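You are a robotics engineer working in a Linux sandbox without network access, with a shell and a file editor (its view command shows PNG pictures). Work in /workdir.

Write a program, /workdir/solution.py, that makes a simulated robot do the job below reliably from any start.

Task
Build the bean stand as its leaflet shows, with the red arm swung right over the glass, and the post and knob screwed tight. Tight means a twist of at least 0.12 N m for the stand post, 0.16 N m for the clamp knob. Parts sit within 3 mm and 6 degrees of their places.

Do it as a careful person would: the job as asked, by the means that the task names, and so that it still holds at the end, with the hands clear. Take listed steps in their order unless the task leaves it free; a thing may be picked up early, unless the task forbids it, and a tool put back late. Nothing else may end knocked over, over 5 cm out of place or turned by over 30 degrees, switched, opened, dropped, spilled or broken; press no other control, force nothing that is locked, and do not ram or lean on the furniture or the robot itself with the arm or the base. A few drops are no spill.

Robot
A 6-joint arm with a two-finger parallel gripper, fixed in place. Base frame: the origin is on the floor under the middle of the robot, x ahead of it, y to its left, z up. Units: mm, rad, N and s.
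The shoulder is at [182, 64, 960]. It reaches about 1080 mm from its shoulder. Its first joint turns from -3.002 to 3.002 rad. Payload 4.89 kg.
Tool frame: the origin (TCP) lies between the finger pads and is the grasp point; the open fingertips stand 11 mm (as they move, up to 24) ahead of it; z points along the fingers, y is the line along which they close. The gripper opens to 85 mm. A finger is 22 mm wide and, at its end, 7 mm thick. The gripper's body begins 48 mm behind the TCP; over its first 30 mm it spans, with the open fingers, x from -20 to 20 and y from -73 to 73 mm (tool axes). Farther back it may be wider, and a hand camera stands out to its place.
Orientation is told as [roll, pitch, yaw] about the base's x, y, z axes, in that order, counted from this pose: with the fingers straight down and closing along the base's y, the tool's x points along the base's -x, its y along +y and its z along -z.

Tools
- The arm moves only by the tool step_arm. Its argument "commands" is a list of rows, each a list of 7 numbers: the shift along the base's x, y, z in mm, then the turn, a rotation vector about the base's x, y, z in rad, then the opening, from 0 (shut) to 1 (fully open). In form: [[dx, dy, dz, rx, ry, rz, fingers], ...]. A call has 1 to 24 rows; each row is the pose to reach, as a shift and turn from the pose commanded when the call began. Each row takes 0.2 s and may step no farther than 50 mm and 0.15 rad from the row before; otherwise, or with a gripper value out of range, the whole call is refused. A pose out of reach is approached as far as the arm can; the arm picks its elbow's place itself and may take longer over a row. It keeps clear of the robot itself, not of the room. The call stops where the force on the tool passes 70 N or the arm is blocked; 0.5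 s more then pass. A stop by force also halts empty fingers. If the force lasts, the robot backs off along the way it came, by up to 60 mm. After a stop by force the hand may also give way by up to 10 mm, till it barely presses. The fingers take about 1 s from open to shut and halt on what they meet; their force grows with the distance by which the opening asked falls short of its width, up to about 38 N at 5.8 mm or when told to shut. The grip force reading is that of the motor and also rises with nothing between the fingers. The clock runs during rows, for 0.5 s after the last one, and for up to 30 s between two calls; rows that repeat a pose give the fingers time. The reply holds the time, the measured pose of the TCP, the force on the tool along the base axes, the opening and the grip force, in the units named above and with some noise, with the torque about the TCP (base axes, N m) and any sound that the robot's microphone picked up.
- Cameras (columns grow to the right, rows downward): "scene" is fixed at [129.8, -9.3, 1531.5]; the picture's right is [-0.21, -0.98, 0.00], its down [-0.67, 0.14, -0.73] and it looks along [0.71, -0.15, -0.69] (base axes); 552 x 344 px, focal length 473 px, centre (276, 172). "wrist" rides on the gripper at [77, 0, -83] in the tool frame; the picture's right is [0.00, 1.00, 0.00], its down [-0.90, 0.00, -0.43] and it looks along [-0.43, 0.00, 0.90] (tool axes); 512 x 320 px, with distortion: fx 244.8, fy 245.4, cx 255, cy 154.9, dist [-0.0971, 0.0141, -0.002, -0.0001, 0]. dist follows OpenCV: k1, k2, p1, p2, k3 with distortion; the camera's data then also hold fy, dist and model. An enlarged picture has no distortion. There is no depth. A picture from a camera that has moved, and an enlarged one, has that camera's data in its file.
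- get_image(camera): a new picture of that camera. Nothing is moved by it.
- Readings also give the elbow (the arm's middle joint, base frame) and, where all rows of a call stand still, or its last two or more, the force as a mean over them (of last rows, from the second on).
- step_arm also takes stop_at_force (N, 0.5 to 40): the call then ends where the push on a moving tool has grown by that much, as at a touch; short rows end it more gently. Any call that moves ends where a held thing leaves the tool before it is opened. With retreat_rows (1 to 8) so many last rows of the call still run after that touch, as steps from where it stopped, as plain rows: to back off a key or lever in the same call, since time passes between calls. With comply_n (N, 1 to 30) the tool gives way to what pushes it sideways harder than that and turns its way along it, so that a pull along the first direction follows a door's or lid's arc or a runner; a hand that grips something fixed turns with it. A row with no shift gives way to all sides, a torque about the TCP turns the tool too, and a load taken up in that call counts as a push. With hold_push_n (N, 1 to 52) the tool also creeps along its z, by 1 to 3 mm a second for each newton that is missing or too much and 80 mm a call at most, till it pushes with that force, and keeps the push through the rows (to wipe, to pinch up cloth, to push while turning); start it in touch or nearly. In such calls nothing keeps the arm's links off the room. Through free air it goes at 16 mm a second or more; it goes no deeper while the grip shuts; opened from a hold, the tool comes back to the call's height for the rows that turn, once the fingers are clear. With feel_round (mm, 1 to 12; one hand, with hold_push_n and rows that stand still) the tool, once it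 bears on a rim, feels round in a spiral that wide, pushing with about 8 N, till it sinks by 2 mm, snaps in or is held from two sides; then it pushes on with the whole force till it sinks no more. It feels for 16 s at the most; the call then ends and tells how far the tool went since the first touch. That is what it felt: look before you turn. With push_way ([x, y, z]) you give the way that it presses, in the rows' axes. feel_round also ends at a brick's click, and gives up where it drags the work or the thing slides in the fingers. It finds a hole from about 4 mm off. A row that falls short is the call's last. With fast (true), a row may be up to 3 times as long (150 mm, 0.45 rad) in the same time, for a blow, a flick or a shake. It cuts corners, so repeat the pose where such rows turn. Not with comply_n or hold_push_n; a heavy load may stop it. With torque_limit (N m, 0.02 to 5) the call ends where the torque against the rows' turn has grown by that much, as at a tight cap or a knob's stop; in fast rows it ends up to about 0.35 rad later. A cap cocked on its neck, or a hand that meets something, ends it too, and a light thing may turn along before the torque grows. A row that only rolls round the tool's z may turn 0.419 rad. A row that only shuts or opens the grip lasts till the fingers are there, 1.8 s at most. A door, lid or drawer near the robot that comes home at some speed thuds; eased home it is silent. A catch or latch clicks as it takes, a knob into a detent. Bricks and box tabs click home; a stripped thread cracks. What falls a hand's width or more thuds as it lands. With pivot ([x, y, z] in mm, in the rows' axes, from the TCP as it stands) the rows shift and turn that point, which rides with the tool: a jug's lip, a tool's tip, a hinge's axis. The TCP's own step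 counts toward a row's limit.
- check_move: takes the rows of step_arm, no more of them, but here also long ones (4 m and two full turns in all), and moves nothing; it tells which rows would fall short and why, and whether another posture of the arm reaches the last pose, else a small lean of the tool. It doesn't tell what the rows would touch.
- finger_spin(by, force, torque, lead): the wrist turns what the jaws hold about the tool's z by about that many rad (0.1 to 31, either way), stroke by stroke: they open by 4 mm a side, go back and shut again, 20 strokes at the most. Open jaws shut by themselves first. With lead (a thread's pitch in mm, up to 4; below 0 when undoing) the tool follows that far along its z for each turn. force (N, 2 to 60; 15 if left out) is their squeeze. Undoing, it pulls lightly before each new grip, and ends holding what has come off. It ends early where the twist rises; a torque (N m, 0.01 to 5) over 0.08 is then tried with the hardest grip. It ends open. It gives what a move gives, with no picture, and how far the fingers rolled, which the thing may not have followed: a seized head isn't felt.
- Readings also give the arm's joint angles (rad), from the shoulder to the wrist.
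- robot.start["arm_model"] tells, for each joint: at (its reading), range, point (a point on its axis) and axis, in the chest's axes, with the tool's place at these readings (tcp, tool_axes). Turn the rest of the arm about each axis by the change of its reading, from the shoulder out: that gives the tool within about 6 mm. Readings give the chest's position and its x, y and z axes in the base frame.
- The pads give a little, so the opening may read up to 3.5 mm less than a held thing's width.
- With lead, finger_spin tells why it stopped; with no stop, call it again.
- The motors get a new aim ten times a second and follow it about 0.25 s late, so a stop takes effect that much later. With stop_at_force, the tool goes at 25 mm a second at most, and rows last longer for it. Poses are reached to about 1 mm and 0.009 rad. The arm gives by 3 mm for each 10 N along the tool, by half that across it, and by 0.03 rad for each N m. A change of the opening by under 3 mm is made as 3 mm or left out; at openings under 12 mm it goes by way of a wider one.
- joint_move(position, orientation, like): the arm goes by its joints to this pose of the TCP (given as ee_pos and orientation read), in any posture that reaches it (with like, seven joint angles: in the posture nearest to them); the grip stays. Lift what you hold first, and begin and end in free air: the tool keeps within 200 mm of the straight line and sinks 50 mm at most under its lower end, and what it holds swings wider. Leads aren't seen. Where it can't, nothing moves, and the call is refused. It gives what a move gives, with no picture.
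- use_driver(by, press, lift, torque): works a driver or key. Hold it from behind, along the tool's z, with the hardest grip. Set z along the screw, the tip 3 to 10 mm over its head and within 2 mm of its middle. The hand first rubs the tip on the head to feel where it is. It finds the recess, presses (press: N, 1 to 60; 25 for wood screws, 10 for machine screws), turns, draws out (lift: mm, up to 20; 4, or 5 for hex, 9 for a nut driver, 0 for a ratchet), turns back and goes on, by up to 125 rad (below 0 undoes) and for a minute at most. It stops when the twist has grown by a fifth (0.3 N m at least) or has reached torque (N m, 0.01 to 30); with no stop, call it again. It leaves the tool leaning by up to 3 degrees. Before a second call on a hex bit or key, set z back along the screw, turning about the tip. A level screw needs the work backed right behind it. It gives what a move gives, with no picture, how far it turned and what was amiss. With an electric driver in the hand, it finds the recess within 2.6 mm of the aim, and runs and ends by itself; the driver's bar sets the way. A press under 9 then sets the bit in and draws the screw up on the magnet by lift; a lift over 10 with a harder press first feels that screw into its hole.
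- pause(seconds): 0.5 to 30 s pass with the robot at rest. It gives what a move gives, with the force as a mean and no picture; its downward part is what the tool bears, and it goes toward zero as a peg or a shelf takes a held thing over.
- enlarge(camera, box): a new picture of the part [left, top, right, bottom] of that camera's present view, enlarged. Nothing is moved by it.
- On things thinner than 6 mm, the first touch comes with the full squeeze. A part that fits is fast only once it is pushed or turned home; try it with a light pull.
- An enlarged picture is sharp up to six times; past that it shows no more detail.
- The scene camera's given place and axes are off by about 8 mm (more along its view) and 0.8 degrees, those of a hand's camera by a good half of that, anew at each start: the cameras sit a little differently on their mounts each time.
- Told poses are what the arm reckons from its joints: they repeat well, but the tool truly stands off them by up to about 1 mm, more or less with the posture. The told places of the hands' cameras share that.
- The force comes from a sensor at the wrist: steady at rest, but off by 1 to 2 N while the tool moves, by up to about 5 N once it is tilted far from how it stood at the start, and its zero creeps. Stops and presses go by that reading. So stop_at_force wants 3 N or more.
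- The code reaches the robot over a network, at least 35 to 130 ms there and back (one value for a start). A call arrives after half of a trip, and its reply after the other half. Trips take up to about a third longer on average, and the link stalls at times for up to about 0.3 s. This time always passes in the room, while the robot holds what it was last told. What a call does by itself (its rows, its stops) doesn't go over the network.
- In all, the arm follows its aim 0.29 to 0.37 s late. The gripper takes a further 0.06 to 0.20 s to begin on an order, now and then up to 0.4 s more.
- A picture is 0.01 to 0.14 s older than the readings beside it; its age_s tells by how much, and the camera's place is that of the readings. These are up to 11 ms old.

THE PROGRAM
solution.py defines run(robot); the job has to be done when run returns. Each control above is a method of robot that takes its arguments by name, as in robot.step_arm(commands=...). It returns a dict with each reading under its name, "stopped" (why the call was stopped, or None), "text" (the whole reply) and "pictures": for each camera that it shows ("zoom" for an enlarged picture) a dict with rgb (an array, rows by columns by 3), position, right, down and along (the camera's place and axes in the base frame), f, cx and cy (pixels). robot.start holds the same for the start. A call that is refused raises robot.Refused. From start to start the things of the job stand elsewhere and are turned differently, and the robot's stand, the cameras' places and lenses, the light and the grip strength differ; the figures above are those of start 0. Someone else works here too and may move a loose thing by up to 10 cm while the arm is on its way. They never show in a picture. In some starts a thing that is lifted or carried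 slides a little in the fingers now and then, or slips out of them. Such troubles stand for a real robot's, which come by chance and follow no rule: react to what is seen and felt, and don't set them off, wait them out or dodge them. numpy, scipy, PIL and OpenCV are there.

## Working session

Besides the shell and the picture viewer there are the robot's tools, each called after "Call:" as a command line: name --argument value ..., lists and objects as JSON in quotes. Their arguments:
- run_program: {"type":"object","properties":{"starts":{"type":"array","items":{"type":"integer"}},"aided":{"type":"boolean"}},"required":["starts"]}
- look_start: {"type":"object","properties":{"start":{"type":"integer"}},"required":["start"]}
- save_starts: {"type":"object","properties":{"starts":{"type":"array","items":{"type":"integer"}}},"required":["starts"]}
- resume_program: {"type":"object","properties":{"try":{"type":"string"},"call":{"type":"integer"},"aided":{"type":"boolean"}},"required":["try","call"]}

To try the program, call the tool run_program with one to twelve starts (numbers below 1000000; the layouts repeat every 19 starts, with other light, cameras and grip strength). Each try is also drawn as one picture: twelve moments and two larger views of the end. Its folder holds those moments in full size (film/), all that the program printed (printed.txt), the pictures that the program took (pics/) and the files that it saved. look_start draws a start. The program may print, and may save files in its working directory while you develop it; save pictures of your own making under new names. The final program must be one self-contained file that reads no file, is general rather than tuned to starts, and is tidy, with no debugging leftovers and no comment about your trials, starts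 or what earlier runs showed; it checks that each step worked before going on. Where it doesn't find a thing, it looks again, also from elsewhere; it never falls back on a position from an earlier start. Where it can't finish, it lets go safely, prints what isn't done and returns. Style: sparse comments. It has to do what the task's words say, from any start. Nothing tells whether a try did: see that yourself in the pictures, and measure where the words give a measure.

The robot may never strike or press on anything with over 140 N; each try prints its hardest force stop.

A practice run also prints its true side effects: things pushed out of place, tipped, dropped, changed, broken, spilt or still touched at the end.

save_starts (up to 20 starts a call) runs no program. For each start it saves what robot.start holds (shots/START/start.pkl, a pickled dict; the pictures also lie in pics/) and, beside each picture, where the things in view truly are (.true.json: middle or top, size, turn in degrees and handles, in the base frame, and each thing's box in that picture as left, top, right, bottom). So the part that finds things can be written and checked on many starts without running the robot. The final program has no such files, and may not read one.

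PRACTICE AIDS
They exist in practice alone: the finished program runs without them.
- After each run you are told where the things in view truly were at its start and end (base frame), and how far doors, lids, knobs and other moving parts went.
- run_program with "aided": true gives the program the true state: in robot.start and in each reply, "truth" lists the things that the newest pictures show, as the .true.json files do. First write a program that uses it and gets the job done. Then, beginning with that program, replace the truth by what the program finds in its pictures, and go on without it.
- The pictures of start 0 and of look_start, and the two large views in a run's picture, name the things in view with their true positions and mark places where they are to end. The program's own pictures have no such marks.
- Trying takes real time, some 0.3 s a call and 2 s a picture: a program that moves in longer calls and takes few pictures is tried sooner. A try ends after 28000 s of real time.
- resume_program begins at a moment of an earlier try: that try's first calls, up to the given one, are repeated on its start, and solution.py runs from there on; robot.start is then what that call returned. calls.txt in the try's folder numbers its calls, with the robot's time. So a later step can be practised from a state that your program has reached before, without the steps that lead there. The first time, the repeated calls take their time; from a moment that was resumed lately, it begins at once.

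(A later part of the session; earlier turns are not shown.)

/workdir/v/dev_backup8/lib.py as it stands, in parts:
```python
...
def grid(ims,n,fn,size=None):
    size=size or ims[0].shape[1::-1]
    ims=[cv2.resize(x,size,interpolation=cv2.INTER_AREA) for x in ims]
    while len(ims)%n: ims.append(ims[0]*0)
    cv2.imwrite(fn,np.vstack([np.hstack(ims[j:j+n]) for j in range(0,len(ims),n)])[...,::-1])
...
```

Call:
run_program --starts '[30001,30002,30003,30004,30005,30006,30007,30008,30009,30010,30011,30012]'

```text
start 30001: the program ran to its end; ended at 993 s after 497 calls; force stops 0; side effects: none; picture: runs/068_start30001/film.png
truly, at the start (base frame, mm): stand base middle [928.0, 89.0, 741.0], turned -51.0 degrees; glass cradle middle [988.0, -206.0, 742.0], turned -1.0 degrees; measuring glass middle [1019.0, -63.0, 763.0], turned -11.0 degrees; spacer sleeve middle [940.0, -95.0, 745.0], turned 146.0 degrees; swing arm middle [806.0, 40.0, 741.0], turned -70.0 degrees; bean hopper middle [641.0, 1.0, 772.0], turned -46.0 degrees; stopper rod middle [720.0, 140.0, 806.0], turned -45.0 degrees; hopper cover middle [759.0, -117.0, 742.0], turned -127.0 degrees; stand post middle [679.0, 99.0, 800.0], turned -45.0 degrees; clamp knob middle [690.0, -80.0, 741.0], turned -118.0 degrees; blue bulb adapter middle [528.0, 172.0, 777.0], turned -45.0 degrees; green bulb adapter middle [585.0, 228.0, 777.0], turned -45.0 degrees; red bulb middle [467.0, 233.0, 772.0], turned -45.0 degrees; blue bulb middle [524.0, 289.0, 772.0], turned -45.0 degrees
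truly, at the end (base frame, mm): stand base middle [929.0, 89.0, 741.0], turned -51.0 degrees; glass cradle middle [957.0, 54.0, 756.0], turned 29.0 degrees; measuring glass middle [957.0, 53.0, 781.0], turned -4.0 degrees; spacer sleeve middle [894.0, 132.0, 830.0], turned 133.0 degrees; swing arm middle [927.0, 91.0, 854.0], turned -51.0 degrees; bean hopper middle [957.0, 54.0, 868.0], turned -40.0 degrees; stopper rod middle [957.0, 52.0, 900.0], turned -62.0 degrees; hopper cover middle [957.0, 52.0, 917.0], turned -113.0 degrees; stand post middle [894.0, 132.0, 810.0], turned -72.0 degrees; clamp knob middle [894.0, 132.0, 878.0], turned -108.0 degrees; bean stand leaflet middle [1056.0, 215.0, 863.0], turned -45.0 degrees
truly, parts that move: brown mailer left inner wall turns from 90 (shut) to 0 (open) degrees: 0 at the start, 0 to 0 on the way, 0 at the end; brown mailer left wall top turns from 90 (shut) to 0 (open) degrees: 0 at the start, 0 to 0 on the way, 0 at the end; brown mailer left outer wall turns from 90 (shut) to 0 (open) degrees: -0 at the start, -0 to -0 on the way, -0 at the end; brown mailer left back ear turns from 90 (shut) to 0 (open) degrees: 0 at the start, 0 to 0 on the way, 0 at the end; brown mailer left front ear turns from 90 (shut) to 0 (open) degrees: -0 at the start, -0 to -0 on the way, -0 at the end
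The bean stand is built.

start 30002: the program ran to its end; ended at 997 s after 518 calls; force stops 0; side effects: none; picture: runs/068_start30002/film.png
truly, at the start (base frame, mm): stand base middle [796.0, 103.0, 741.0], turned -57.0 degrees; glass cradle middle [967.0, -42.0, 742.0], turned 51.0 degrees; measuring glass middle [856.0, -104.0, 763.0], turned -6.0 degrees; spacer sleeve middle [685.0, 327.0, 745.0], turned -40.0 degrees; swing arm middle [744.0, -8.0, 741.0], turned -43.0 degrees; bean hopper middle [609.0, 39.0, 772.0], turned 7.0 degrees; stopper rod middle [614.0, 175.0, 806.0], turned -45.0 degrees; hopper cover middle [782.0, -162.0, 742.0], turned 143.0 degrees; stand post middle [573.0, 134.0, 800.0], turned -45.0 degrees; clamp knob middle [703.0, -85.0, 741.0], turned -122.0 degrees; blue bulb adapter middle [422.0, 207.0, 777.0], turned -45.0 degrees; green bulb adapter middle [479.0, 264.0, 777.0], turned -45.0 degrees; red bulb middle [361.0, 268.0, 772.0], turned -45.0 degrees; blue bulb middle [418.0, 325.0, 772.0], turned -45.0 degrees; dome night light middle [301.0, 329.0, 773.0], turned -45.0 degrees
truly, at the end (base frame, mm): stand base middle [796.0, 103.0, 741.0], turned -57.0 degrees; glass cradle middle [820.0, 66.0, 756.0], turned 56.0 degrees; measuring glass middle [820.0, 67.0, 781.0], turned 6.0 degrees; spacer sleeve middle [766.0, 149.0, 830.0], turned -59.0 degrees; swing arm middle [795.0, 105.0, 854.0], turned -57.0 degrees; bean hopper middle [820.0, 66.0, 868.0], turned 12.0 degrees; stopper rod middle [820.0, 65.0, 900.0], turned -54.0 degrees; hopper cover middle [821.0, 64.0, 917.0], turned 161.0 degrees; stand post middle [766.0, 149.0, 810.0], turned -66.0 degrees; clamp knob middle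 [766.0, 149.0, 878.0], turned -106.0 degrees; bean stand leaflet middle [952.0, 239.0, 863.0], turned -45.0 degrees; lens box middle [986.0, -173.0, 739.0], turned 43.0 degrees
truly, parts that move: brown mailer left inner wall turns from 90 (shut) to 0 (open) degrees: 0 at the start, 0 to 0 on the way, 0 at the end; brown mailer left wall top turns from 90 (shut) to 0 (open) degrees: 0 at the start, 0 to 0 on the way, 0 at the end; brown mailer left outer wall turns from 90 (shut) to 0 (open) degrees: -0 at the start, -0 to -0 on the way, -0 at the end; brown mailer left back ear turns from 90 (shut) to 0 (open) degrees: 0 at the start, 0 to 0 on the way, 0 at the end
The bean stand is built.

start 30003: the program ran to its end; ended at 998 s after 492 calls; force stops 0; side effects: none; picture: runs/068_start30003/film.png
truly, at the start (base frame, mm): stand base middle [869.0, -2.0, 741.0], turned -50.0 degrees; glass cradle middle [999.0, -150.0, 742.0], turned -169.0 degrees; measuring glass middle [842.0, -130.0, 763.0], turned 124.0 degrees; spacer sleeve middle [724.0, 14.0, 745.0], turned -174.0 degrees; swing arm middle [683.0, -67.0, 741.0], turned -45.0 degrees; bean hopper middle [666.0, 215.0, 772.0], turned -55.0 degrees; stopper rod middle [649.0, 69.0, 806.0], turned -45.0 degrees; hopper cover middle [877.0, -272.0, 742.0], turned 2.0 degrees; stand post middle [608.0, 28.0, 800.0], turned -45.0 degrees; clamp knob middle [725.0, -210.0, 741.0], turned 147.0 degrees; blue bulb adapter middle [457.0, 101.0, 777.0], turned -45.0 degrees; green bulb adapter middle [514.0, 158.0, 777.0], turned -45.0 degrees; red bulb middle [397.0, 162.0, 772.0], turned -45.0 degrees; blue bulb middle [453.0, 218.0, 772.0], turned -45.0 degrees
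truly, at the end (base frame, mm): stand base middle [869.0, -2.0, 741.0], turned -49.0 degrees; glass cradle middle [899.0, -37.0, 756.0], turned -104.0 degrees; measuring glass middle [899.0, -38.0, 781.0], turned 132.0 degrees; spacer sleeve middle [833.0, 40.0, 830.0], turned -113.0 degrees; swing arm middle [868.0, -1.0, 854.0], turned -50.0 degrees; bean hopper middle [898.0, -38.0, 868.0], turned -46.0 degrees; stopper rod middle [898.0, -39.0, 900.0], turned -50.0 degrees; hopper cover middle [899.0, -39.0, 917.0], turned 18.0 degrees; stand post middle [833.0, 40.0, 810.0], turned -70.0 degrees; clamp knob middle [833.0, 40.0, 878.0], turned 163.0 degrees; bean stand leaflet middle [959.0, 162.0, 863.0], turned -45.0 degrees; lens box middle [1022.0, -279.0, 739.0], turned 43.0 degrees
truly, parts that move: brown mailer left inner wall turns from 90 (shut) to 0 (open) degrees: 0 at the start, 0 to 0 on the way, 0 at the end; brown mailer left wall top turns from 90 (shut) to 0 (open) degrees: 0 at the start, 0 to 0 on the way, 0 at the end; brown mailer left outer wall turns from 90 (shut) to 0 (open) degrees: -0 at the start, -0 to -0 on the way, -0 at the end; brown mailer left back ear turns from 90 (shut) to 0 (open) degrees: 0 at the start, 0 to 0 on the way, 0 at the end; brown mailer left front ear turns from 90 (shut) to 0 (open) degrees: -0 at the start, -0 to -0 on the way, -0 at the end
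The bean stand is built.

start 30004: the program ran to its end; ended at 1051 s after 543 calls; force stops 0; side effects: none; picture: runs/068_start30004/film.png
truly, at the start (base frame, mm): stand base middle [770.0, 41.0, 741.0], turned -36.0 degrees; glass cradle middle [894.0, -58.0, 742.0], turned 134.0 degrees; measuring glass middle [904.0, -204.0, 763.0], turned -97.0 degrees; spacer sleeve middle [559.0, -82.0, 745.0], turned -108.0 degrees; swing arm middle [692.0, -104.0, 741.0], turned 57.0 degrees; bean hopper middle [642.0, -24.0, 772.0], turned 124.0 degrees; stopper rod middle [578.0, 69.0, 806.0], turned -45.0 degrees; hopper cover middle [769.0, -267.0, 742.0], turned 42.0 degrees; stand post middle [537.0, 28.0, 800.0], turned -45.0 degrees; clamp knob middle [619.0, -199.0, 741.0], turned -161.0 degrees
truly, at the end (base frame, mm): stand base middle [770.0, 41.0, 741.0], turned -36.0 degrees; glass cradle middle [807.0, 14.0, 756.0], turned 131.0 degrees; measuring glass middle [807.0, 14.0, 781.0], turned -85.0 degrees; spacer sleeve middle [726.0, 73.0, 830.0], turned -164.0 degrees; swing arm middle [769.0, 42.0, 854.0], turned -36.0 degrees; bean hopper middle [807.0, 15.0, 868.0], turned 133.0 degrees; stopper rod middle [808.0, 15.0, 900.0], turned -47.0 degrees; hopper cover middle [809.0, 14.0, 917.0], turned 63.0 degrees; stand post middle [726.0, 73.0, 810.0], turned -80.0 degrees; clamp knob middle [726.0, 73.0, 878.0], turned -137.0 degrees; bean stand leaflet middle [926.0, 134.0, 863.0], turned -45.0 degrees
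truly, parts that move: brown mailer left inner wall turns from 90 (shut) to 0 (open) degrees: 0 at the start, 0 to 0 on the way, 0 at the end; brown mailer left lid wing turns from 90 (shut) to 0 (open) degrees: 0 at the start, 0 to 0 on the way, 0 at the end; brown mailer lid turns from 90 (shut) to 0 (open) degrees: -0 at the start, -0 to -0 on the way, -0 at the end; brown mailer left wall top turns from 90 (shut) to 0 (open) degrees: 0 at the start, 0 to 0 on the way, 0 at the end; brown mailer left back ear turns from 90 (shut) to 0 (open) degrees: 0 at the start, 0 to 0 on the way, 0 at the end; brown mailer left outer wall turns from 90 (shut) to 0 (open) degrees: -0 at the start, -0 to -0 on the way, -0 at the end; brown mailer left front ear turns from 90 (shut) to 0 (open) degrees: -0 at the start, -0 to -0 on the way, -0 at the end; brown mailer front wall turns from 90 (shut) to 0 (open) degrees: 0 at the start, 0 to 0 on the way, 0 at the end
The bean stand is built.

start 30005: the program ran to its end; ended at 1253 s after 731 calls; force stops 0; side effects: none; picture: runs/068_start30005/film.png
truly, at the start (base frame, mm): stand base middle [791.0, 67.0, 741.0], turned -38.0 degrees; glass cradle middle [999.0, -140.0, 742.0], turned 173.0 degrees; measuring glass middle [951.0, -38.0, 763.0], turned -58.0 degrees; spacer sleeve middle [734.0, -44.0, 745.0], turned -5.0 degrees; swing arm middle [626.0, 12.0, 741.0], turned -59.0 degrees; bean hopper middle [506.0, 15.0, 772.0], turned 123.0 degrees; stopper rod middle [578.0, 140.0, 806.0], turned -45.0 degrees; hopper cover middle [783.0, -104.0, 742.0], turned 111.0 degrees; stand post middle [537.0, 99.0, 800.0], turned -45.0 degrees; clamp knob middle [687.0, -127.0, 741.0],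 turned -26.0 degrees; green bulb adapter middle [443.0, 228.0, 777.0], turned -45.0 degrees; blue bulb middle [383.0, 289.0, 772.0], turned -45.0 degrees; blue bulb adapter middle [387.0, 172.0, 777.0], turned -45.0 degrees; red bulb middle [326.0, 233.0, 772.0], turned -45.0 degrees; yellow bulb adapter middle [322.0, 350.0, 777.0], turned -45.0 degrees; lamp strip leaflet middle [551.0, 579.0, 863.0], turned -45.0 degrees
truly, at the end (base frame, mm): stand base middle [790.0, 67.0, 741.0], turned -38.0 degrees; glass cradle middle [825.0, 40.0, 756.0], turned 116.0 degrees; measuring glass middle [825.0, 40.0, 781.0], turned -69.0 degrees; spacer sleeve middle [747.0, 101.0, 830.0], turned 73.0 degrees; swing arm middle [789.0, 68.0, 854.0], turned -38.0 degrees; bean hopper middle [826.0, 39.0, 868.0], turned 131.0 degrees; stopper rod middle [826.0, 38.0, 900.0], turned -53.0 degrees; hopper cover middle [827.0, 38.0, 917.0], turned 123.0 degrees; stand post middle [747.0, 101.0, 810.0], turned -65.0 degrees; clamp knob middle [747.0, 101.0, 878.0], turned -33.0 degrees; bean stand leaflet middle [898.0, 228.0, 863.0], turned -45.0 degrees; lens box middle [951.0, -209.0, 739.0], turned 43.0 degrees
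truly, parts that move: brown mailer left inner wall turns from 90 (shut) to 0 (open) degrees: 0 at the start, 0 to 0 on the way, 0 at the end; brown mailer left wall top turns from 90 (shut) to 0 (open) degrees: 0 at the start, 0 to 0 on the way, 0 at the end; brown mailer left outer wall turns from 90 (shut) to 0 (open) degrees: -0 at the start, -0 to -0 on the way, -0 at the end; brown mailer left back ear turns from 90 (shut) to 0 (open) degrees: 0 at the start, 0 to 0 on the way, 0 at the end; brown mailer left front ear turns from 90 (shut) to 0 (open) degrees: -0 at the start, -0 to -0 on the way, -0 at the end; brown mailer left lid wing turns from 90 (shut) to 0 (open) degrees: 0 at the start, 0 to 0 on the way, 0 at the end
Trouble: too few sightings to calibrate the camera.
The bean stand is built.

start 30006: the program ran to its end; ended at 1029 s after 541 calls; force stops 0; side effects: none; picture: runs/068_start30006/film.png
truly, at the start (base frame, mm): stand base middle [843.0, 71.0, 741.0], turned -45.0 degrees; glass cradle middle [853.0, -135.0, 742.0], turned 78.0 degrees; measuring glass middle [923.0, -64.0, 763.0], turned 12.0 degrees; spacer sleeve middle [690.0, 62.0, 745.0], turned -139.0 degrees; swing arm middle [761.0, -46.0, 741.0], turned 158.0 degrees; bean hopper middle [613.0, 197.0, 772.0], turned 104.0 degrees; stopper rod middle [649.0, 140.0, 806.0], turned -45.0 degrees; hopper cover middle [697.0, -142.0, 742.0], turned -74.0 degrees; stand post middle [608.0, 99.0, 800.0], turned -45.0 degrees; clamp knob middle [631.0, -2.0, 741.0], turned 69.0 degrees; green bulb adapter middle [514.0, 228.0, 777.0], turned -45.0 degrees; blue bulb adapter middle [458.0, 172.0, 777.0], turned -45.0 degrees; blue bulb middle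 [453.0, 289.0, 772.0], turned -45.0 degrees; red bulb middle [397.0, 233.0, 772.0], turned -45.0 degrees; yellow bulb adapter middle [392.0, 350.0, 777.0], turned -45.0 degrees; dome night light middle [336.0, 293.0, 773.0], turned -45.0 degrees
truly, at the end (base frame, mm): stand base middle [842.0, 71.0, 741.0], turned -46.0 degrees; glass cradle middle [874.0, 39.0, 756.0], turned 157.0 degrees; measuring glass middle [874.0, 40.0, 781.0], turned 19.0 degrees; spacer sleeve middle [804.0, 111.0, 830.0], turned -129.0 degrees; swing arm middle [841.0, 72.0, 854.0], turned -46.0 degrees; bean hopper middle [874.0, 39.0, 868.0], turned 121.0 degrees; stopper rod middle [874.0, 38.0, 900.0], turned -53.0 degrees; hopper cover middle [875.0, 39.0, 917.0], turned -57.0 degrees; stand post middle [804.0, 110.0, 810.0], turned -65.0 degrees; clamp knob middle [804.0, 110.0, 878.0], turned 110.0 degrees; bean stand leaflet middle [938.0, 228.0, 863.0], turned -43.0 degrees; lens box middle [1022.0, -209.0, 739.0], turned 43.0 degrees
truly, parts that move: brown mailer left inner wall turns from 90 (shut) to 0 (open) degrees: 0 at the start, 0 to 0 on the way, 0 at the end; brown mailer left wall top turns from 90 (shut) to 0 (open) degrees: 0 at the start, 0 to 0 on the way, 0 at the end; brown mailer left outer wall turns from 90 (shut) to 0 (open) degrees: -0 at the start, -0 to -0 on the way, -0 at the end; brown mailer left front ear turns from 90 (shut) to 0 (open) degrees: -0 at the start, -0 to -0 on the way, -0 at the end; brown mailer left back ear turns from 90 (shut) to 0 (open) degrees: 0 at the start, 0 to 0 on the way, 0 at the end
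The bean stand is built.

start 30007: the program ran to its end; ended at 1153 s after 614 calls; force stops 0; side effects: none; picture: runs/068_start30007/film.png
truly, at the start (base frame, mm): stand base middle [842.0, 159.0, 741.0], turned 130.0 degrees; glass cradle middle [936.0, -121.0, 742.0], turned -36.0 degrees; measuring glass middle [925.0, 10.0, 763.0], turned -95.0 degrees; spacer sleeve middle [510.0, 173.0, 745.0], turned 163.0 degrees; swing arm middle [728.0, 90.0, 741.0], turned -38.0 degrees; bean hopper middle [700.0, 262.0, 778.0], turned -45.0 degrees; stopper rod middle [649.0, 211.0, 806.0], turned -45.0 degrees; hopper cover middle [791.0, -56.0, 742.0], turned -44.0 degrees; stand post middle [608.0, 170.0, 800.0], turned -45.0 degrees; clamp knob middle [638.0, 27.0, 741.0], turned -6.0 degrees
truly, at the end (base frame, mm): stand base middle [842.0, 159.0, 741.0], turned 130.0 degrees; glass cradle middle [814.0, 193.0, 756.0], turned 52.0 degrees; measuring glass middle [813.0, 193.0, 781.0], turned -82.0 degrees; spacer sleeve middle [877.0, 116.0, 830.0], turned 177.0 degrees; swing arm middle [843.0, 158.0, 854.0], turned 129.0 degrees; bean hopper middle [814.0, 194.0, 868.0], turned -53.0 degrees; stopper rod middle [814.0, 194.0, 900.0], turned -48.0 degrees; hopper cover middle [813.0, 194.0, 917.0], turned -25.0 degrees; stand post middle [877.0, 117.0, 810.0], turned -65.0 degrees; clamp knob middle [877.0, 117.0, 878.0], turned 4.0 degrees; bean stand leaflet middle [1008.0, 241.0, 863.0], turned -46.0 degrees; green bulb adapter middle [514.0, 299.0, 777.0], turned -45.0 degrees
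truly, parts that move: brown mailer left inner wall turns from 90 (shut) to 0 (open) degrees: 0 at the start, 0 to 0 on the way, 0 at the end; brown mailer left wall top turns from 90 (shut) to 0 (open) degrees: 0 at the start, 0 to 0 on the way, 0 at the end; brown mailer left outer wall turns from 90 (shut) to 0 (open) degrees: -0 at the start, -0 to -0 on the way, -0 at the end; brown mailer left back ear turns from 90 (shut) to 0 (open) degrees: 0 at the start, 0 to 0 on the way, 0 at the end
The bean stand is built.

start 30008: the program ran to its end; ended at 1029 s after 535 calls; force stops 0; side effects: none; picture: runs/068_start30008/film.png
truly, at the start (base frame, mm): stand base middle [861.0, 149.0, 741.0], turned -46.0 degrees; glass cradle middle [878.0, -156.0, 742.0], turned 116.0 degrees; measuring glass middle [943.0, -73.0, 763.0], turned 11.0 degrees; spacer sleeve middle [828.0, -97.0, 745.0], turned 45.0 degrees; swing arm middle [767.0, 36.0, 741.0], turned 112.0 degrees; bean hopper middle [575.0, 110.0, 772.0], turned -13.0 degrees; stopper rod middle [684.0, 175.0, 806.0], turned -45.0 degrees; hopper cover middle [1033.0, -10.0, 742.0], turned 100.0 degrees; stand post middle [643.0, 134.0, 800.0], turned -45.0 degrees; clamp knob middle [677.0, -23.0, 741.0], turned 82.0 degrees; blue bulb adapter middle [493.0, 207.0, 777.0], turned -45.0 degrees; green bulb adapter middle [549.0, 264.0, 777.0], turned -45.0 degrees; red bulb middle [432.0, 268.0, 772.0], turned -45.0 degrees
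truly, at the end (base frame, mm): stand base middle [861.0, 149.0, 741.0], turned -47.0 degrees; glass cradle middle [891.0, 117.0, 756.0], turned 105.0 degrees; measuring glass middle [891.0, 117.0, 781.0], turned 23.0 degrees; spacer sleeve middle [823.0, 190.0, 830.0], turned 66.0 degrees; swing arm middle [860.0, 151.0, 854.0], turned -47.0 degrees; bean hopper middle [892.0, 117.0, 868.0], turned -12.0 degrees; stopper rod middle [893.0, 116.0, 900.0], turned -50.0 degrees; hopper cover middle [893.0, 116.0, 917.0], turned 107.0 degrees; stand post middle [823.0, 189.0, 810.0], turned -63.0 degrees; clamp knob middle [823.0, 189.0, 878.0], turned 100.0 degrees; bean stand leaflet middle [1044.0, 217.0, 863.0], turned -47.0 degrees
truly, parts that move: brown mailer left inner wall turns from 90 (shut) to 0 (open) degrees: 0 at the start, 0 to 0 on the way, 0 at the end; brown mailer left wall top turns from 90 (shut) to 0 (open) degrees: 0 at the start, 0 to 0 on the way, 0 at the end; brown mailer left outer wall turns from 90 (shut) to 0 (open) degrees: -0 at the start, -0 to -0 on the way, -0 at the end; brown mailer left front ear turns from 90 (shut) to 0 (open) degrees: -0 at the start, -0 to -0 on the way, -0 at the end; brown mailer left back ear turns from 90 (shut) to 0 (open) degrees: 0 at the start, 0 to 0 on the way, 0 at the end; brown mailer left lid wing turns from 90 (shut) to 0 (open) degrees: 0 at the start, 0 to 0 on the way, 0 at the end
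The bean stand is built.

start 30009: the program ran to its end; ended at 986 s after 480 calls; force stops 0; side effects: none; picture: runs/068_start30009/film.png
truly, at the start (base frame, mm): stand base middle [752.0, 150.0, 741.0], turned -53.0 degrees; glass cradle middle [970.0, -49.0, 742.0], turned -31.0 degrees; measuring glass middle [871.0, -65.0, 763.0], turned 133.0 degrees; spacer sleeve middle [566.0, 107.0, 745.0], turned -89.0 degrees; swing arm middle [712.0, 7.0, 741.0], turned -73.0 degrees; bean hopper middle [535.0, 262.0, 772.0], turned 5.0 degrees; stopper rod middle [578.0, 211.0, 806.0], turned -45.0 degrees; hopper cover middle [674.0, -107.0, 742.0], turned -171.0 degrees; stand post middle [537.0, 170.0, 800.0], turned -45.0 degrees; clamp knob middle [608.0, -28.0, 741.0], turned -172.0 degrees
truly, at the end (base frame, mm): stand base middle [751.0, 151.0, 741.0], turned -53.0 degrees; glass cradle middle [779.0, 115.0, 756.0], turned -65.0 degrees; measuring glass middle [778.0, 115.0, 781.0], turned 146.0 degrees; spacer sleeve middle [718.0, 195.0, 830.0], turned -32.0 degrees; swing arm middle [750.0, 152.0, 854.0], turned -53.0 degrees; bean hopper middle [779.0, 114.0, 868.0], turned 18.0 degrees; stopper rod middle [779.0, 114.0, 900.0], turned -57.0 degrees; hopper cover middle [780.0, 114.0, 917.0], turned -149.0 degrees; stand post middle [718.0, 194.0, 810.0], turned -59.0 degrees; clamp knob middle [718.0, 194.0, 878.0], turned -150.0 degrees; bean stand leaflet middle [862.0, 319.0, 863.0], turned -49.0 degrees
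truly, parts that move: brown mailer left inner wall turns from 90 (shut) to 0 (open) degrees: 0 at the start, 0 to 0 on the way, 0 at the end; brown mailer left lid wing turns from 90 (shut) to 0 (open) degrees: 0 at the start, 0 to 0 on the way, 0 at the end; brown mailer left wall top turns from 90 (shut) to 0 (open) degrees: 0 at the start, 0 to 0 on the way, 0 at the end; brown mailer left outer wall turns from 90 (shut) to 0 (open) degrees: -0 at the start, -0 to -0 on the way, -0 at the end; brown mailer left back ear turns from 90 (shut) to 0 (open) degrees: 0 at the start, 0 to 0 on the way, 0 at the end
The bean stand is built.

start 30010: the program ran to its end; ended at 1107 s after 617 calls; force stops 0; side effects: none; picture: runs/068_start30010/film.png
truly, at the start (base frame, mm): stand base middle [860.0, 6.0, 741.0], turned 149.0 degrees; glass cradle middle [933.0, -220.0, 742.0], turned -63.0 degrees; measuring glass middle [796.0, -135.0, 763.0], turned -117.0 degrees; spacer sleeve middle [716.0, -164.0, 745.0], turned 88.0 degrees; swing arm middle [679.0, -61.0, 741.0], turned 14.0 degrees; bean hopper middle [521.0, 60.0, 772.0], turned -93.0 degrees; stopper rod middle [649.0, 69.0, 806.0], turned -45.0 degrees; hopper cover middle [1047.0, -192.0, 742.0], turned -67.0 degrees; stand post middle [608.0, 28.0, 800.0], turned -45.0 degrees; clamp knob middle [735.0, -227.0, 741.0], turned 132.0 degrees; green bulb adapter middle [514.0, 158.0, 777.0], turned -45.0 degrees; blue bulb adapter middle [457.0, 101.0, 777.0], turned -45.0 degrees; blue bulb middle [453.0, 218.0, 772.0], turned -45.0 degrees; red bulb middle [397.0, 162.0, 772.0], turned -45.0 degrees; yellow bulb adapter middle [392.0, 279.0, 777.0], turned -45.0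 degrees; dome night light middle [336.0, 223.0, 773.0], turned -45.0 degrees
truly, at the end (base frame, mm): stand base middle [860.0, 6.0, 741.0], turned 149.0 degrees; glass cradle middle [822.0, 29.0, 756.0], turned -4.0 degrees; measuring glass middle [822.0, 29.0, 781.0], turned -104.0 degrees; spacer sleeve middle [907.0, -23.0, 830.0], turned 115.0 degrees; swing arm middle [861.0, 5.0, 854.0], turned 149.0 degrees; bean hopper middle [821.0, 29.0, 868.0], turned -62.0 degrees; stopper rod middle [821.0, 29.0, 900.0], turned -46.0 degrees; hopper cover middle [820.0, 29.0, 917.0], turned -64.0 degrees; stand post middle [907.0, -22.0, 810.0], turned -74.0 degrees; clamp knob middle [907.0, -22.0, 878.0], turned 147.0 degrees; bean stand leaflet middle [970.0, 158.0, 863.0], turned -45.0 degrees; green bulb adapter middle [514.0, 158.0, 777.0], turned -45.0 degrees
truly, parts that move: brown mailer left inner wall turns from 90 (shut) to 0 (open) degrees: 0 at the start, 0 to 0 on the way, 0 at the end; brown mailer left wall top turns from 90 (shut) to 0 (open) degrees: 0 at the start, 0 to 0 on the way, 0 at the end; brown mailer left outer wall turns from 90 (shut) to 0 (open) degrees: -0 at the start, -0 to -0 on the way, -0 at the end; brown mailer left back ear turns from 90 (shut) to 0 (open) degrees: 0 at the start, 0 to 0 on the way, 0 at the end; brown mailer left lid wing turns from 90 (shut) to 0 (open) degrees: 0 at the start, 0 to 0 on the way, 0 at the end
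The bean stand is built.

start 30011: the program ran to its end; ended at 1050 s after 501 calls; force stops 0; side effects: none; picture: runs/068_start30011/film.png
truly, at the start (base frame, mm): stand base middle [911.0, -59.0, 741.0], turned -46.0 degrees; glass cradle middle [997.0, -252.0, 742.0], turned -117.0 degrees; measuring glass middle [897.0, -190.0, 763.0], turned 51.0 degrees; spacer sleeve middle [891.0, -276.0, 745.0], turned 66.0 degrees; swing arm middle [776.0, -111.0, 741.0], turned -58.0 degrees; bean hopper middle [610.0, -60.0, 772.0], turned -106.0 degrees; stopper rod middle [684.0, 34.0, 806.0], turned -45.0 degrees; hopper cover middle [786.0, -289.0, 742.0], turned -111.0 degrees; stand post middle [643.0, -7.0, 800.0], turned -45.0 degrees; clamp knob middle [703.0, -154.0, 741.0], turned -168.0 degrees
truly, at the end (base frame, mm): stand base middle [912.0, -59.0, 741.0], turned -46.0 degrees; glass cradle middle [943.0, -92.0, 756.0], turned -64.0 degrees; measuring glass middle [944.0, -92.0, 781.0], turned 58.0 degrees; spacer sleeve middle [874.0, -19.0, 830.0], turned 80.0 degrees; swing arm middle [910.0, -58.0, 854.0], turned -46.0 degrees; bean hopper middle [942.0, -93.0, 868.0], turned -102.0 degrees; stopper rod middle [943.0, -94.0, 900.0], turned -50.0 degrees; hopper cover middle [943.0, -93.0, 917.0], turned -93.0 degrees; stand post middle [873.0, -20.0, 810.0], turned -94.0 degrees; clamp knob middle [873.0, -20.0, 878.0], turned -153.0 degrees; bean stand leaflet middle [1009.0, 103.0, 863.0], turned -49.0 degrees; lens box middle [1057.0, -315.0, 739.0], turned 43.0 degrees
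truly, parts that move: brown mailer left inner wall turns from 90 (shut) to 0 (open) degrees: 0 at the start, 0 to 0 on the way, 0 at the end; brown mailer left wall top turns from 90 (shut) to 0 (open) degrees: 0 at the start, 0 to 0 on the way, 0 at the end; brown mailer left back ear turns from 90 (shut) to 0 (open) degrees: 0 at the start, 0 to 0 on the way, 0 at the end; brown mailer left outer wall turns from 90 (shut) to 0 (open) degrees: -0 at the start, -0 to -0 on the way, -0 at the end; brown mailer left front ear turns from 90 (shut) to 0 (open) degrees: -0 at the start, -0 to -0 on the way, -0 at the end; brown mailer left lid wing turns from 90 (shut) to 0 (open) degrees: 0 at the start, 0 to 0 on the way, 0 at the end
The bean stand is built.

start 30012: the program ran to its end; ended at 1020 s after 507 calls; force stops 0; side effects: none; picture: runs/068_start30012/film.png
truly, at the start (base frame, mm): stand base middle [825.0, 231.0, 741.0], turned -68.0 degrees; glass cradle middle [808.0, -52.0, 742.0], turned -149.0 degrees; measuring glass middle [943.0, 94.0, 763.0], turned 133.0 degrees; spacer sleeve middle [575.0, 310.0, 745.0], turned 45.0 degrees; swing arm middle [700.0, 105.0, 741.0], turned 50.0 degrees; bean hopper middle [699.0, 427.0, 772.0], turned 124.0 degrees; stopper rod middle [649.0, 281.0, 806.0], turned -45.0 degrees; hopper cover middle [853.0, 36.0, 742.0], turned -33.0 degrees; stand post middle [608.0, 240.0, 800.0], turned -45.0 degrees; clamp knob middle [756.0, 20.0, 741.0], turned 134.0 degrees; blue bulb adapter middle [457.0, 313.0, 777.0], turned -45.0 degrees
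truly, at the end (base frame, mm): stand base middle [824.0, 231.0, 741.0], turned -68.0 degrees; glass cradle middle [841.0, 190.0, 756.0], turned -79.0 degrees; measuring glass middle [841.0, 190.0, 781.0], turned 140.0 degrees; spacer sleeve middle [803.0, 282.0, 830.0], turned 75.0 degrees; swing arm middle [824.0, 233.0, 854.0], turned -67.0 degrees; bean hopper middle [842.0, 190.0, 868.0], turned 111.0 degrees; stopper rod middle [842.0, 189.0, 900.0], turned -55.0 degrees; hopper cover middle [843.0, 189.0, 917.0], turned -23.0 degrees; stand post middle [803.0, 282.0, 810.0], turned -59.0 degrees; clamp knob middle [803.0, 282.0, 878.0], turned 154.0 degrees; bean stand leaflet middle [985.0, 356.0, 863.0], turned -45.0 degrees
truly, parts that move: brown mailer left inner wall turns from 90 (shut) to 0 (open) degrees: 0 at the start, 0 to 0 on the way, 0 at the end; brown mailer left wall top turns from 90 (shut) to 0 (open) degrees: 0 at the start, 0 to 0 on the way, 0 at the end; brown mailer left outer wall turns from 90 (shut) to 0 (open) degrees: -0 at the start, -0 to -0 on the way, -0 at the end; brown mailer left front ear turns from 90 (shut) to 0 (open) degrees: -0 at the start, -0 to -0 on the way, -0 at the end; brown mailer left back ear turns from 90 (shut) to 0 (open) degrees: 0 at the start, 0 to 0 on the way, 0 at the end
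The bean stand is built.
```

```bash
cd /workdir; cat > dev/t50.py <<'EOF'
import numpy as np
# base x y yaw | cradle | glass | sleeve | arm yaw | hopper | rod | cover | post
D="""30001 929 89 -51 957 54 957 53 894 132 -51 957 54 957 52 957 52 894 132
30002 796 103 -57 820 66 820 67 766 149 -57 820 66 820 65 821 64 766 149
30003 869 -2 -49 899 -37 899 -38 833 40 -50 898 -38 898 -39 899 -39 833 40
30004 770 41 -36 807 14 807 14 726 73 -36 807 15 808 15 809 14 726 73
30005 790 67 -38 825 40 825 40 747 101 -38 826 39 826 38 827 38 747 101
30006 842 71 -46 874 39 874 40 804 111 -46 874 39 874 38 875 39 804 110
30007 842 159 130 814 193 813 193 877 116 129 814 194 814 194 813 194 877 117
30008 861 149 -47 891 117 891 117 823 190 -47 892 117 893 116 893 116 823 189
30009 751 151 -53 779 115 778 115 718 195 -53 779 114 779 114 780 114 718 194
30010 860 6 149 822 29 822 29 907 -23 149 821 29 821 29 820 29 907 -22
30011 912 -59 -46 943 -92 944 -92 874 -19 -46 942 -93 943 -94 943 -93 873 -20
30012 824 231 -68 841 190 841 190 803 282 -67 842 190 842 189 843 189 803 282"""
for l in D.split('\n'):
    v=np.array(l.split(),float); b=v[1:3]; y=np.radians(v[3]); d=np.array([np.cos(y),np.sin(y)])
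    seat,post=b+45*d,b-55*d
    f=lambda p,q:round(float(np.linalg.norm(p-q)),1)
    print(int(v[0]),'cradle',f(v[4:6],seat),'glass',f(v[6:8],seat),'sleeve',f(v[8:10],post),'arm deg',v[10]-v[3],'hopper',f(v[11:13],seat),'rod',f(v[13:15],seat),'cover',f(v[15:17],seat),'cover-hopper',f(v[15:17],v[11:13]),'hopper-glass',f(v[11:13],v[6:8]))
EOF
python3 dev/t50.py; ls runs/068_start30005/pics | wc -l; ls runs/068_start30005/pics | sed -n '1,200p' | grep zoom.png | head -40 | tr '\n' ' '; grep -c . runs/068_start30005/calls.txt
```

```text
30001 cradle 0.3 glass 1.1 sleeve 0.5 arm deg 0.0 hopper 0.3 rod 2.1 cover 2.1 cover-hopper 2.0 hopper-glass 1.0
30002 cradle 0.9 glass 1.8 sleeve 0.1 arm deg 0.0 hopper 0.9 rod 0.6 cover 1.4 cover-hopper 2.2 hopper-glass 1.0
30003 cradle 1.1 glass 2.1 sleeve 0.5 arm deg -1.0 hopper 2.1 rod 3.1 cover 3.1 cover-hopper 1.4 hopper-glass 1.0
30004 cradle 0.8 glass 0.8 sleeve 0.6 arm deg 0.0 hopper 0.7 rod 1.7 cover 2.7 cover-hopper 2.2 hopper-glass 1.0
30005 cradle 0.8 glass 0.8 sleeve 0.4 arm deg 0.0 hopper 0.6 rod 1.4 cover 2.0 cover-hopper 1.4 hopper-glass 1.4
30006 cradle 0.8 glass 1.6 sleeve 0.5 arm deg 0.0 hopper 0.8 rod 1.0 cover 1.8 cover-hopper 1.0 hopper-glass 1.0
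30007 cradle 1.0 glass 0.5 sleeve 0.9 arm deg -1.0 hopper 1.1 rod 1.1 cover 0.5 cover-hopper 1.0 hopper-glass 1.4
30008 cradle 1.1 glass 1.1 sleeve 0.9 arm deg 0.0 hopper 1.0 rod 1.3 cover 1.3 cover-hopper 1.4 hopper-glass 1.0
30009 cradle 0.9 glass 0.1 sleeve 0.1 arm deg 0.0 hopper 1.4 rod 1.4 cover 2.2 cover-hopper 1.0 hopper-glass 1.4
30010 cradle 0.6 glass 0.6 sleeve 0.7 arm deg 0.0 hopper 0.5 rod 0.5 cover 1.4 cover-hopper 1.0 hopper-glass 1.0
30011 cradle 0.7 glass 1.0 sleeve 0.5 arm deg 0.0 hopper 2.1 rod 2.6 cover 1.7 cover-hopper 1.0 hopper-glass 2.2
30012 cradle 0.7 glass 0.7 sleeve 0.4 arm deg 1.0 hopper 1.4 rod 1.2 cover 2.2 cover-hopper 1.4 hopper-glass 1.0
410
060_zoom.png 061_zoom.png 063_zoom.png 064_zoom.png 067_zoom.png 068_zoom.png 070_zoom.png 071_zoom.png 074_zoom.png 076_zoom.png 079_zoom.png 080_zoom.png 082_zoom.png 085_zoom.png 086_zoom.png 088_zoom.png 089_zoom.png 149_zoom.png 150_zoom.png 152_zoom.png 153_zoom.png 155_zoom.png 156_zoom.png 158_zoom.png 159_zoom.png 162_zoom.png 163_zoom.png 165_zoom.png 166_zoom.png 168_zoom.png 169_zoom.png 171_zoom.png 172_zoom.png 175_zoom.png 176_zoom.png 178_zoom.png 179_zoom.png 194_zoom.png 198_zoom.png 201_zoom.png 731
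```

View /workdir/runs/068_start30005/film.png

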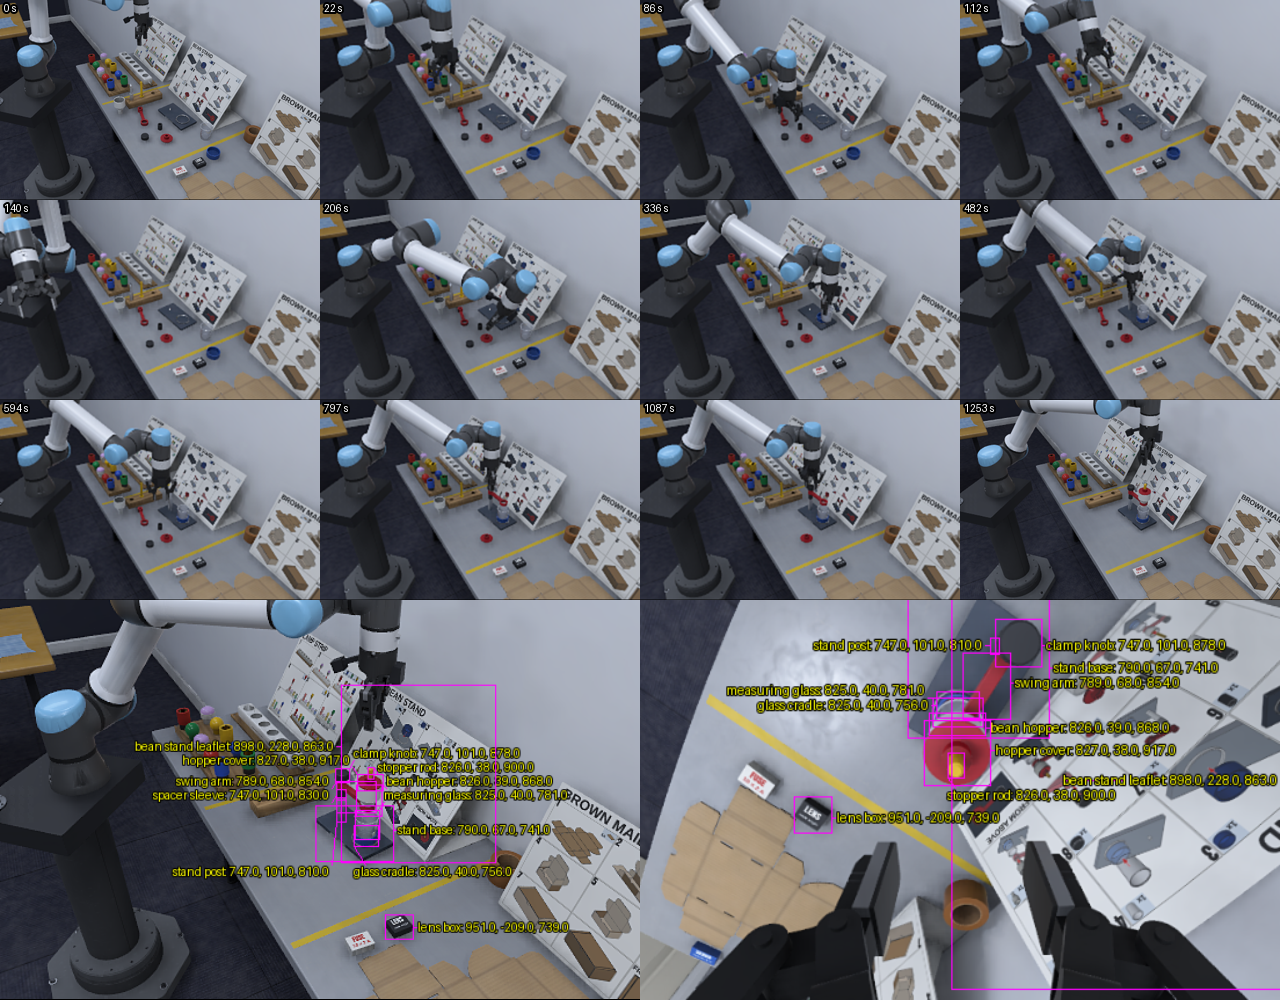

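```bash
cd /workdir; python3 - <<'EOF'
exec(open('/workdir/dev/lib.py').read())
fs=sorted(glob.glob('/workdir/runs/068_start30005/pics/*_zoom.png'))
ims=[cv2.imread(f)[...,::-1] for f in fs[:17]+fs[17:24]]
grid(ims,6,'/workdir/v/a.png',(240,150))
EOF
```

```text
(no output)
```

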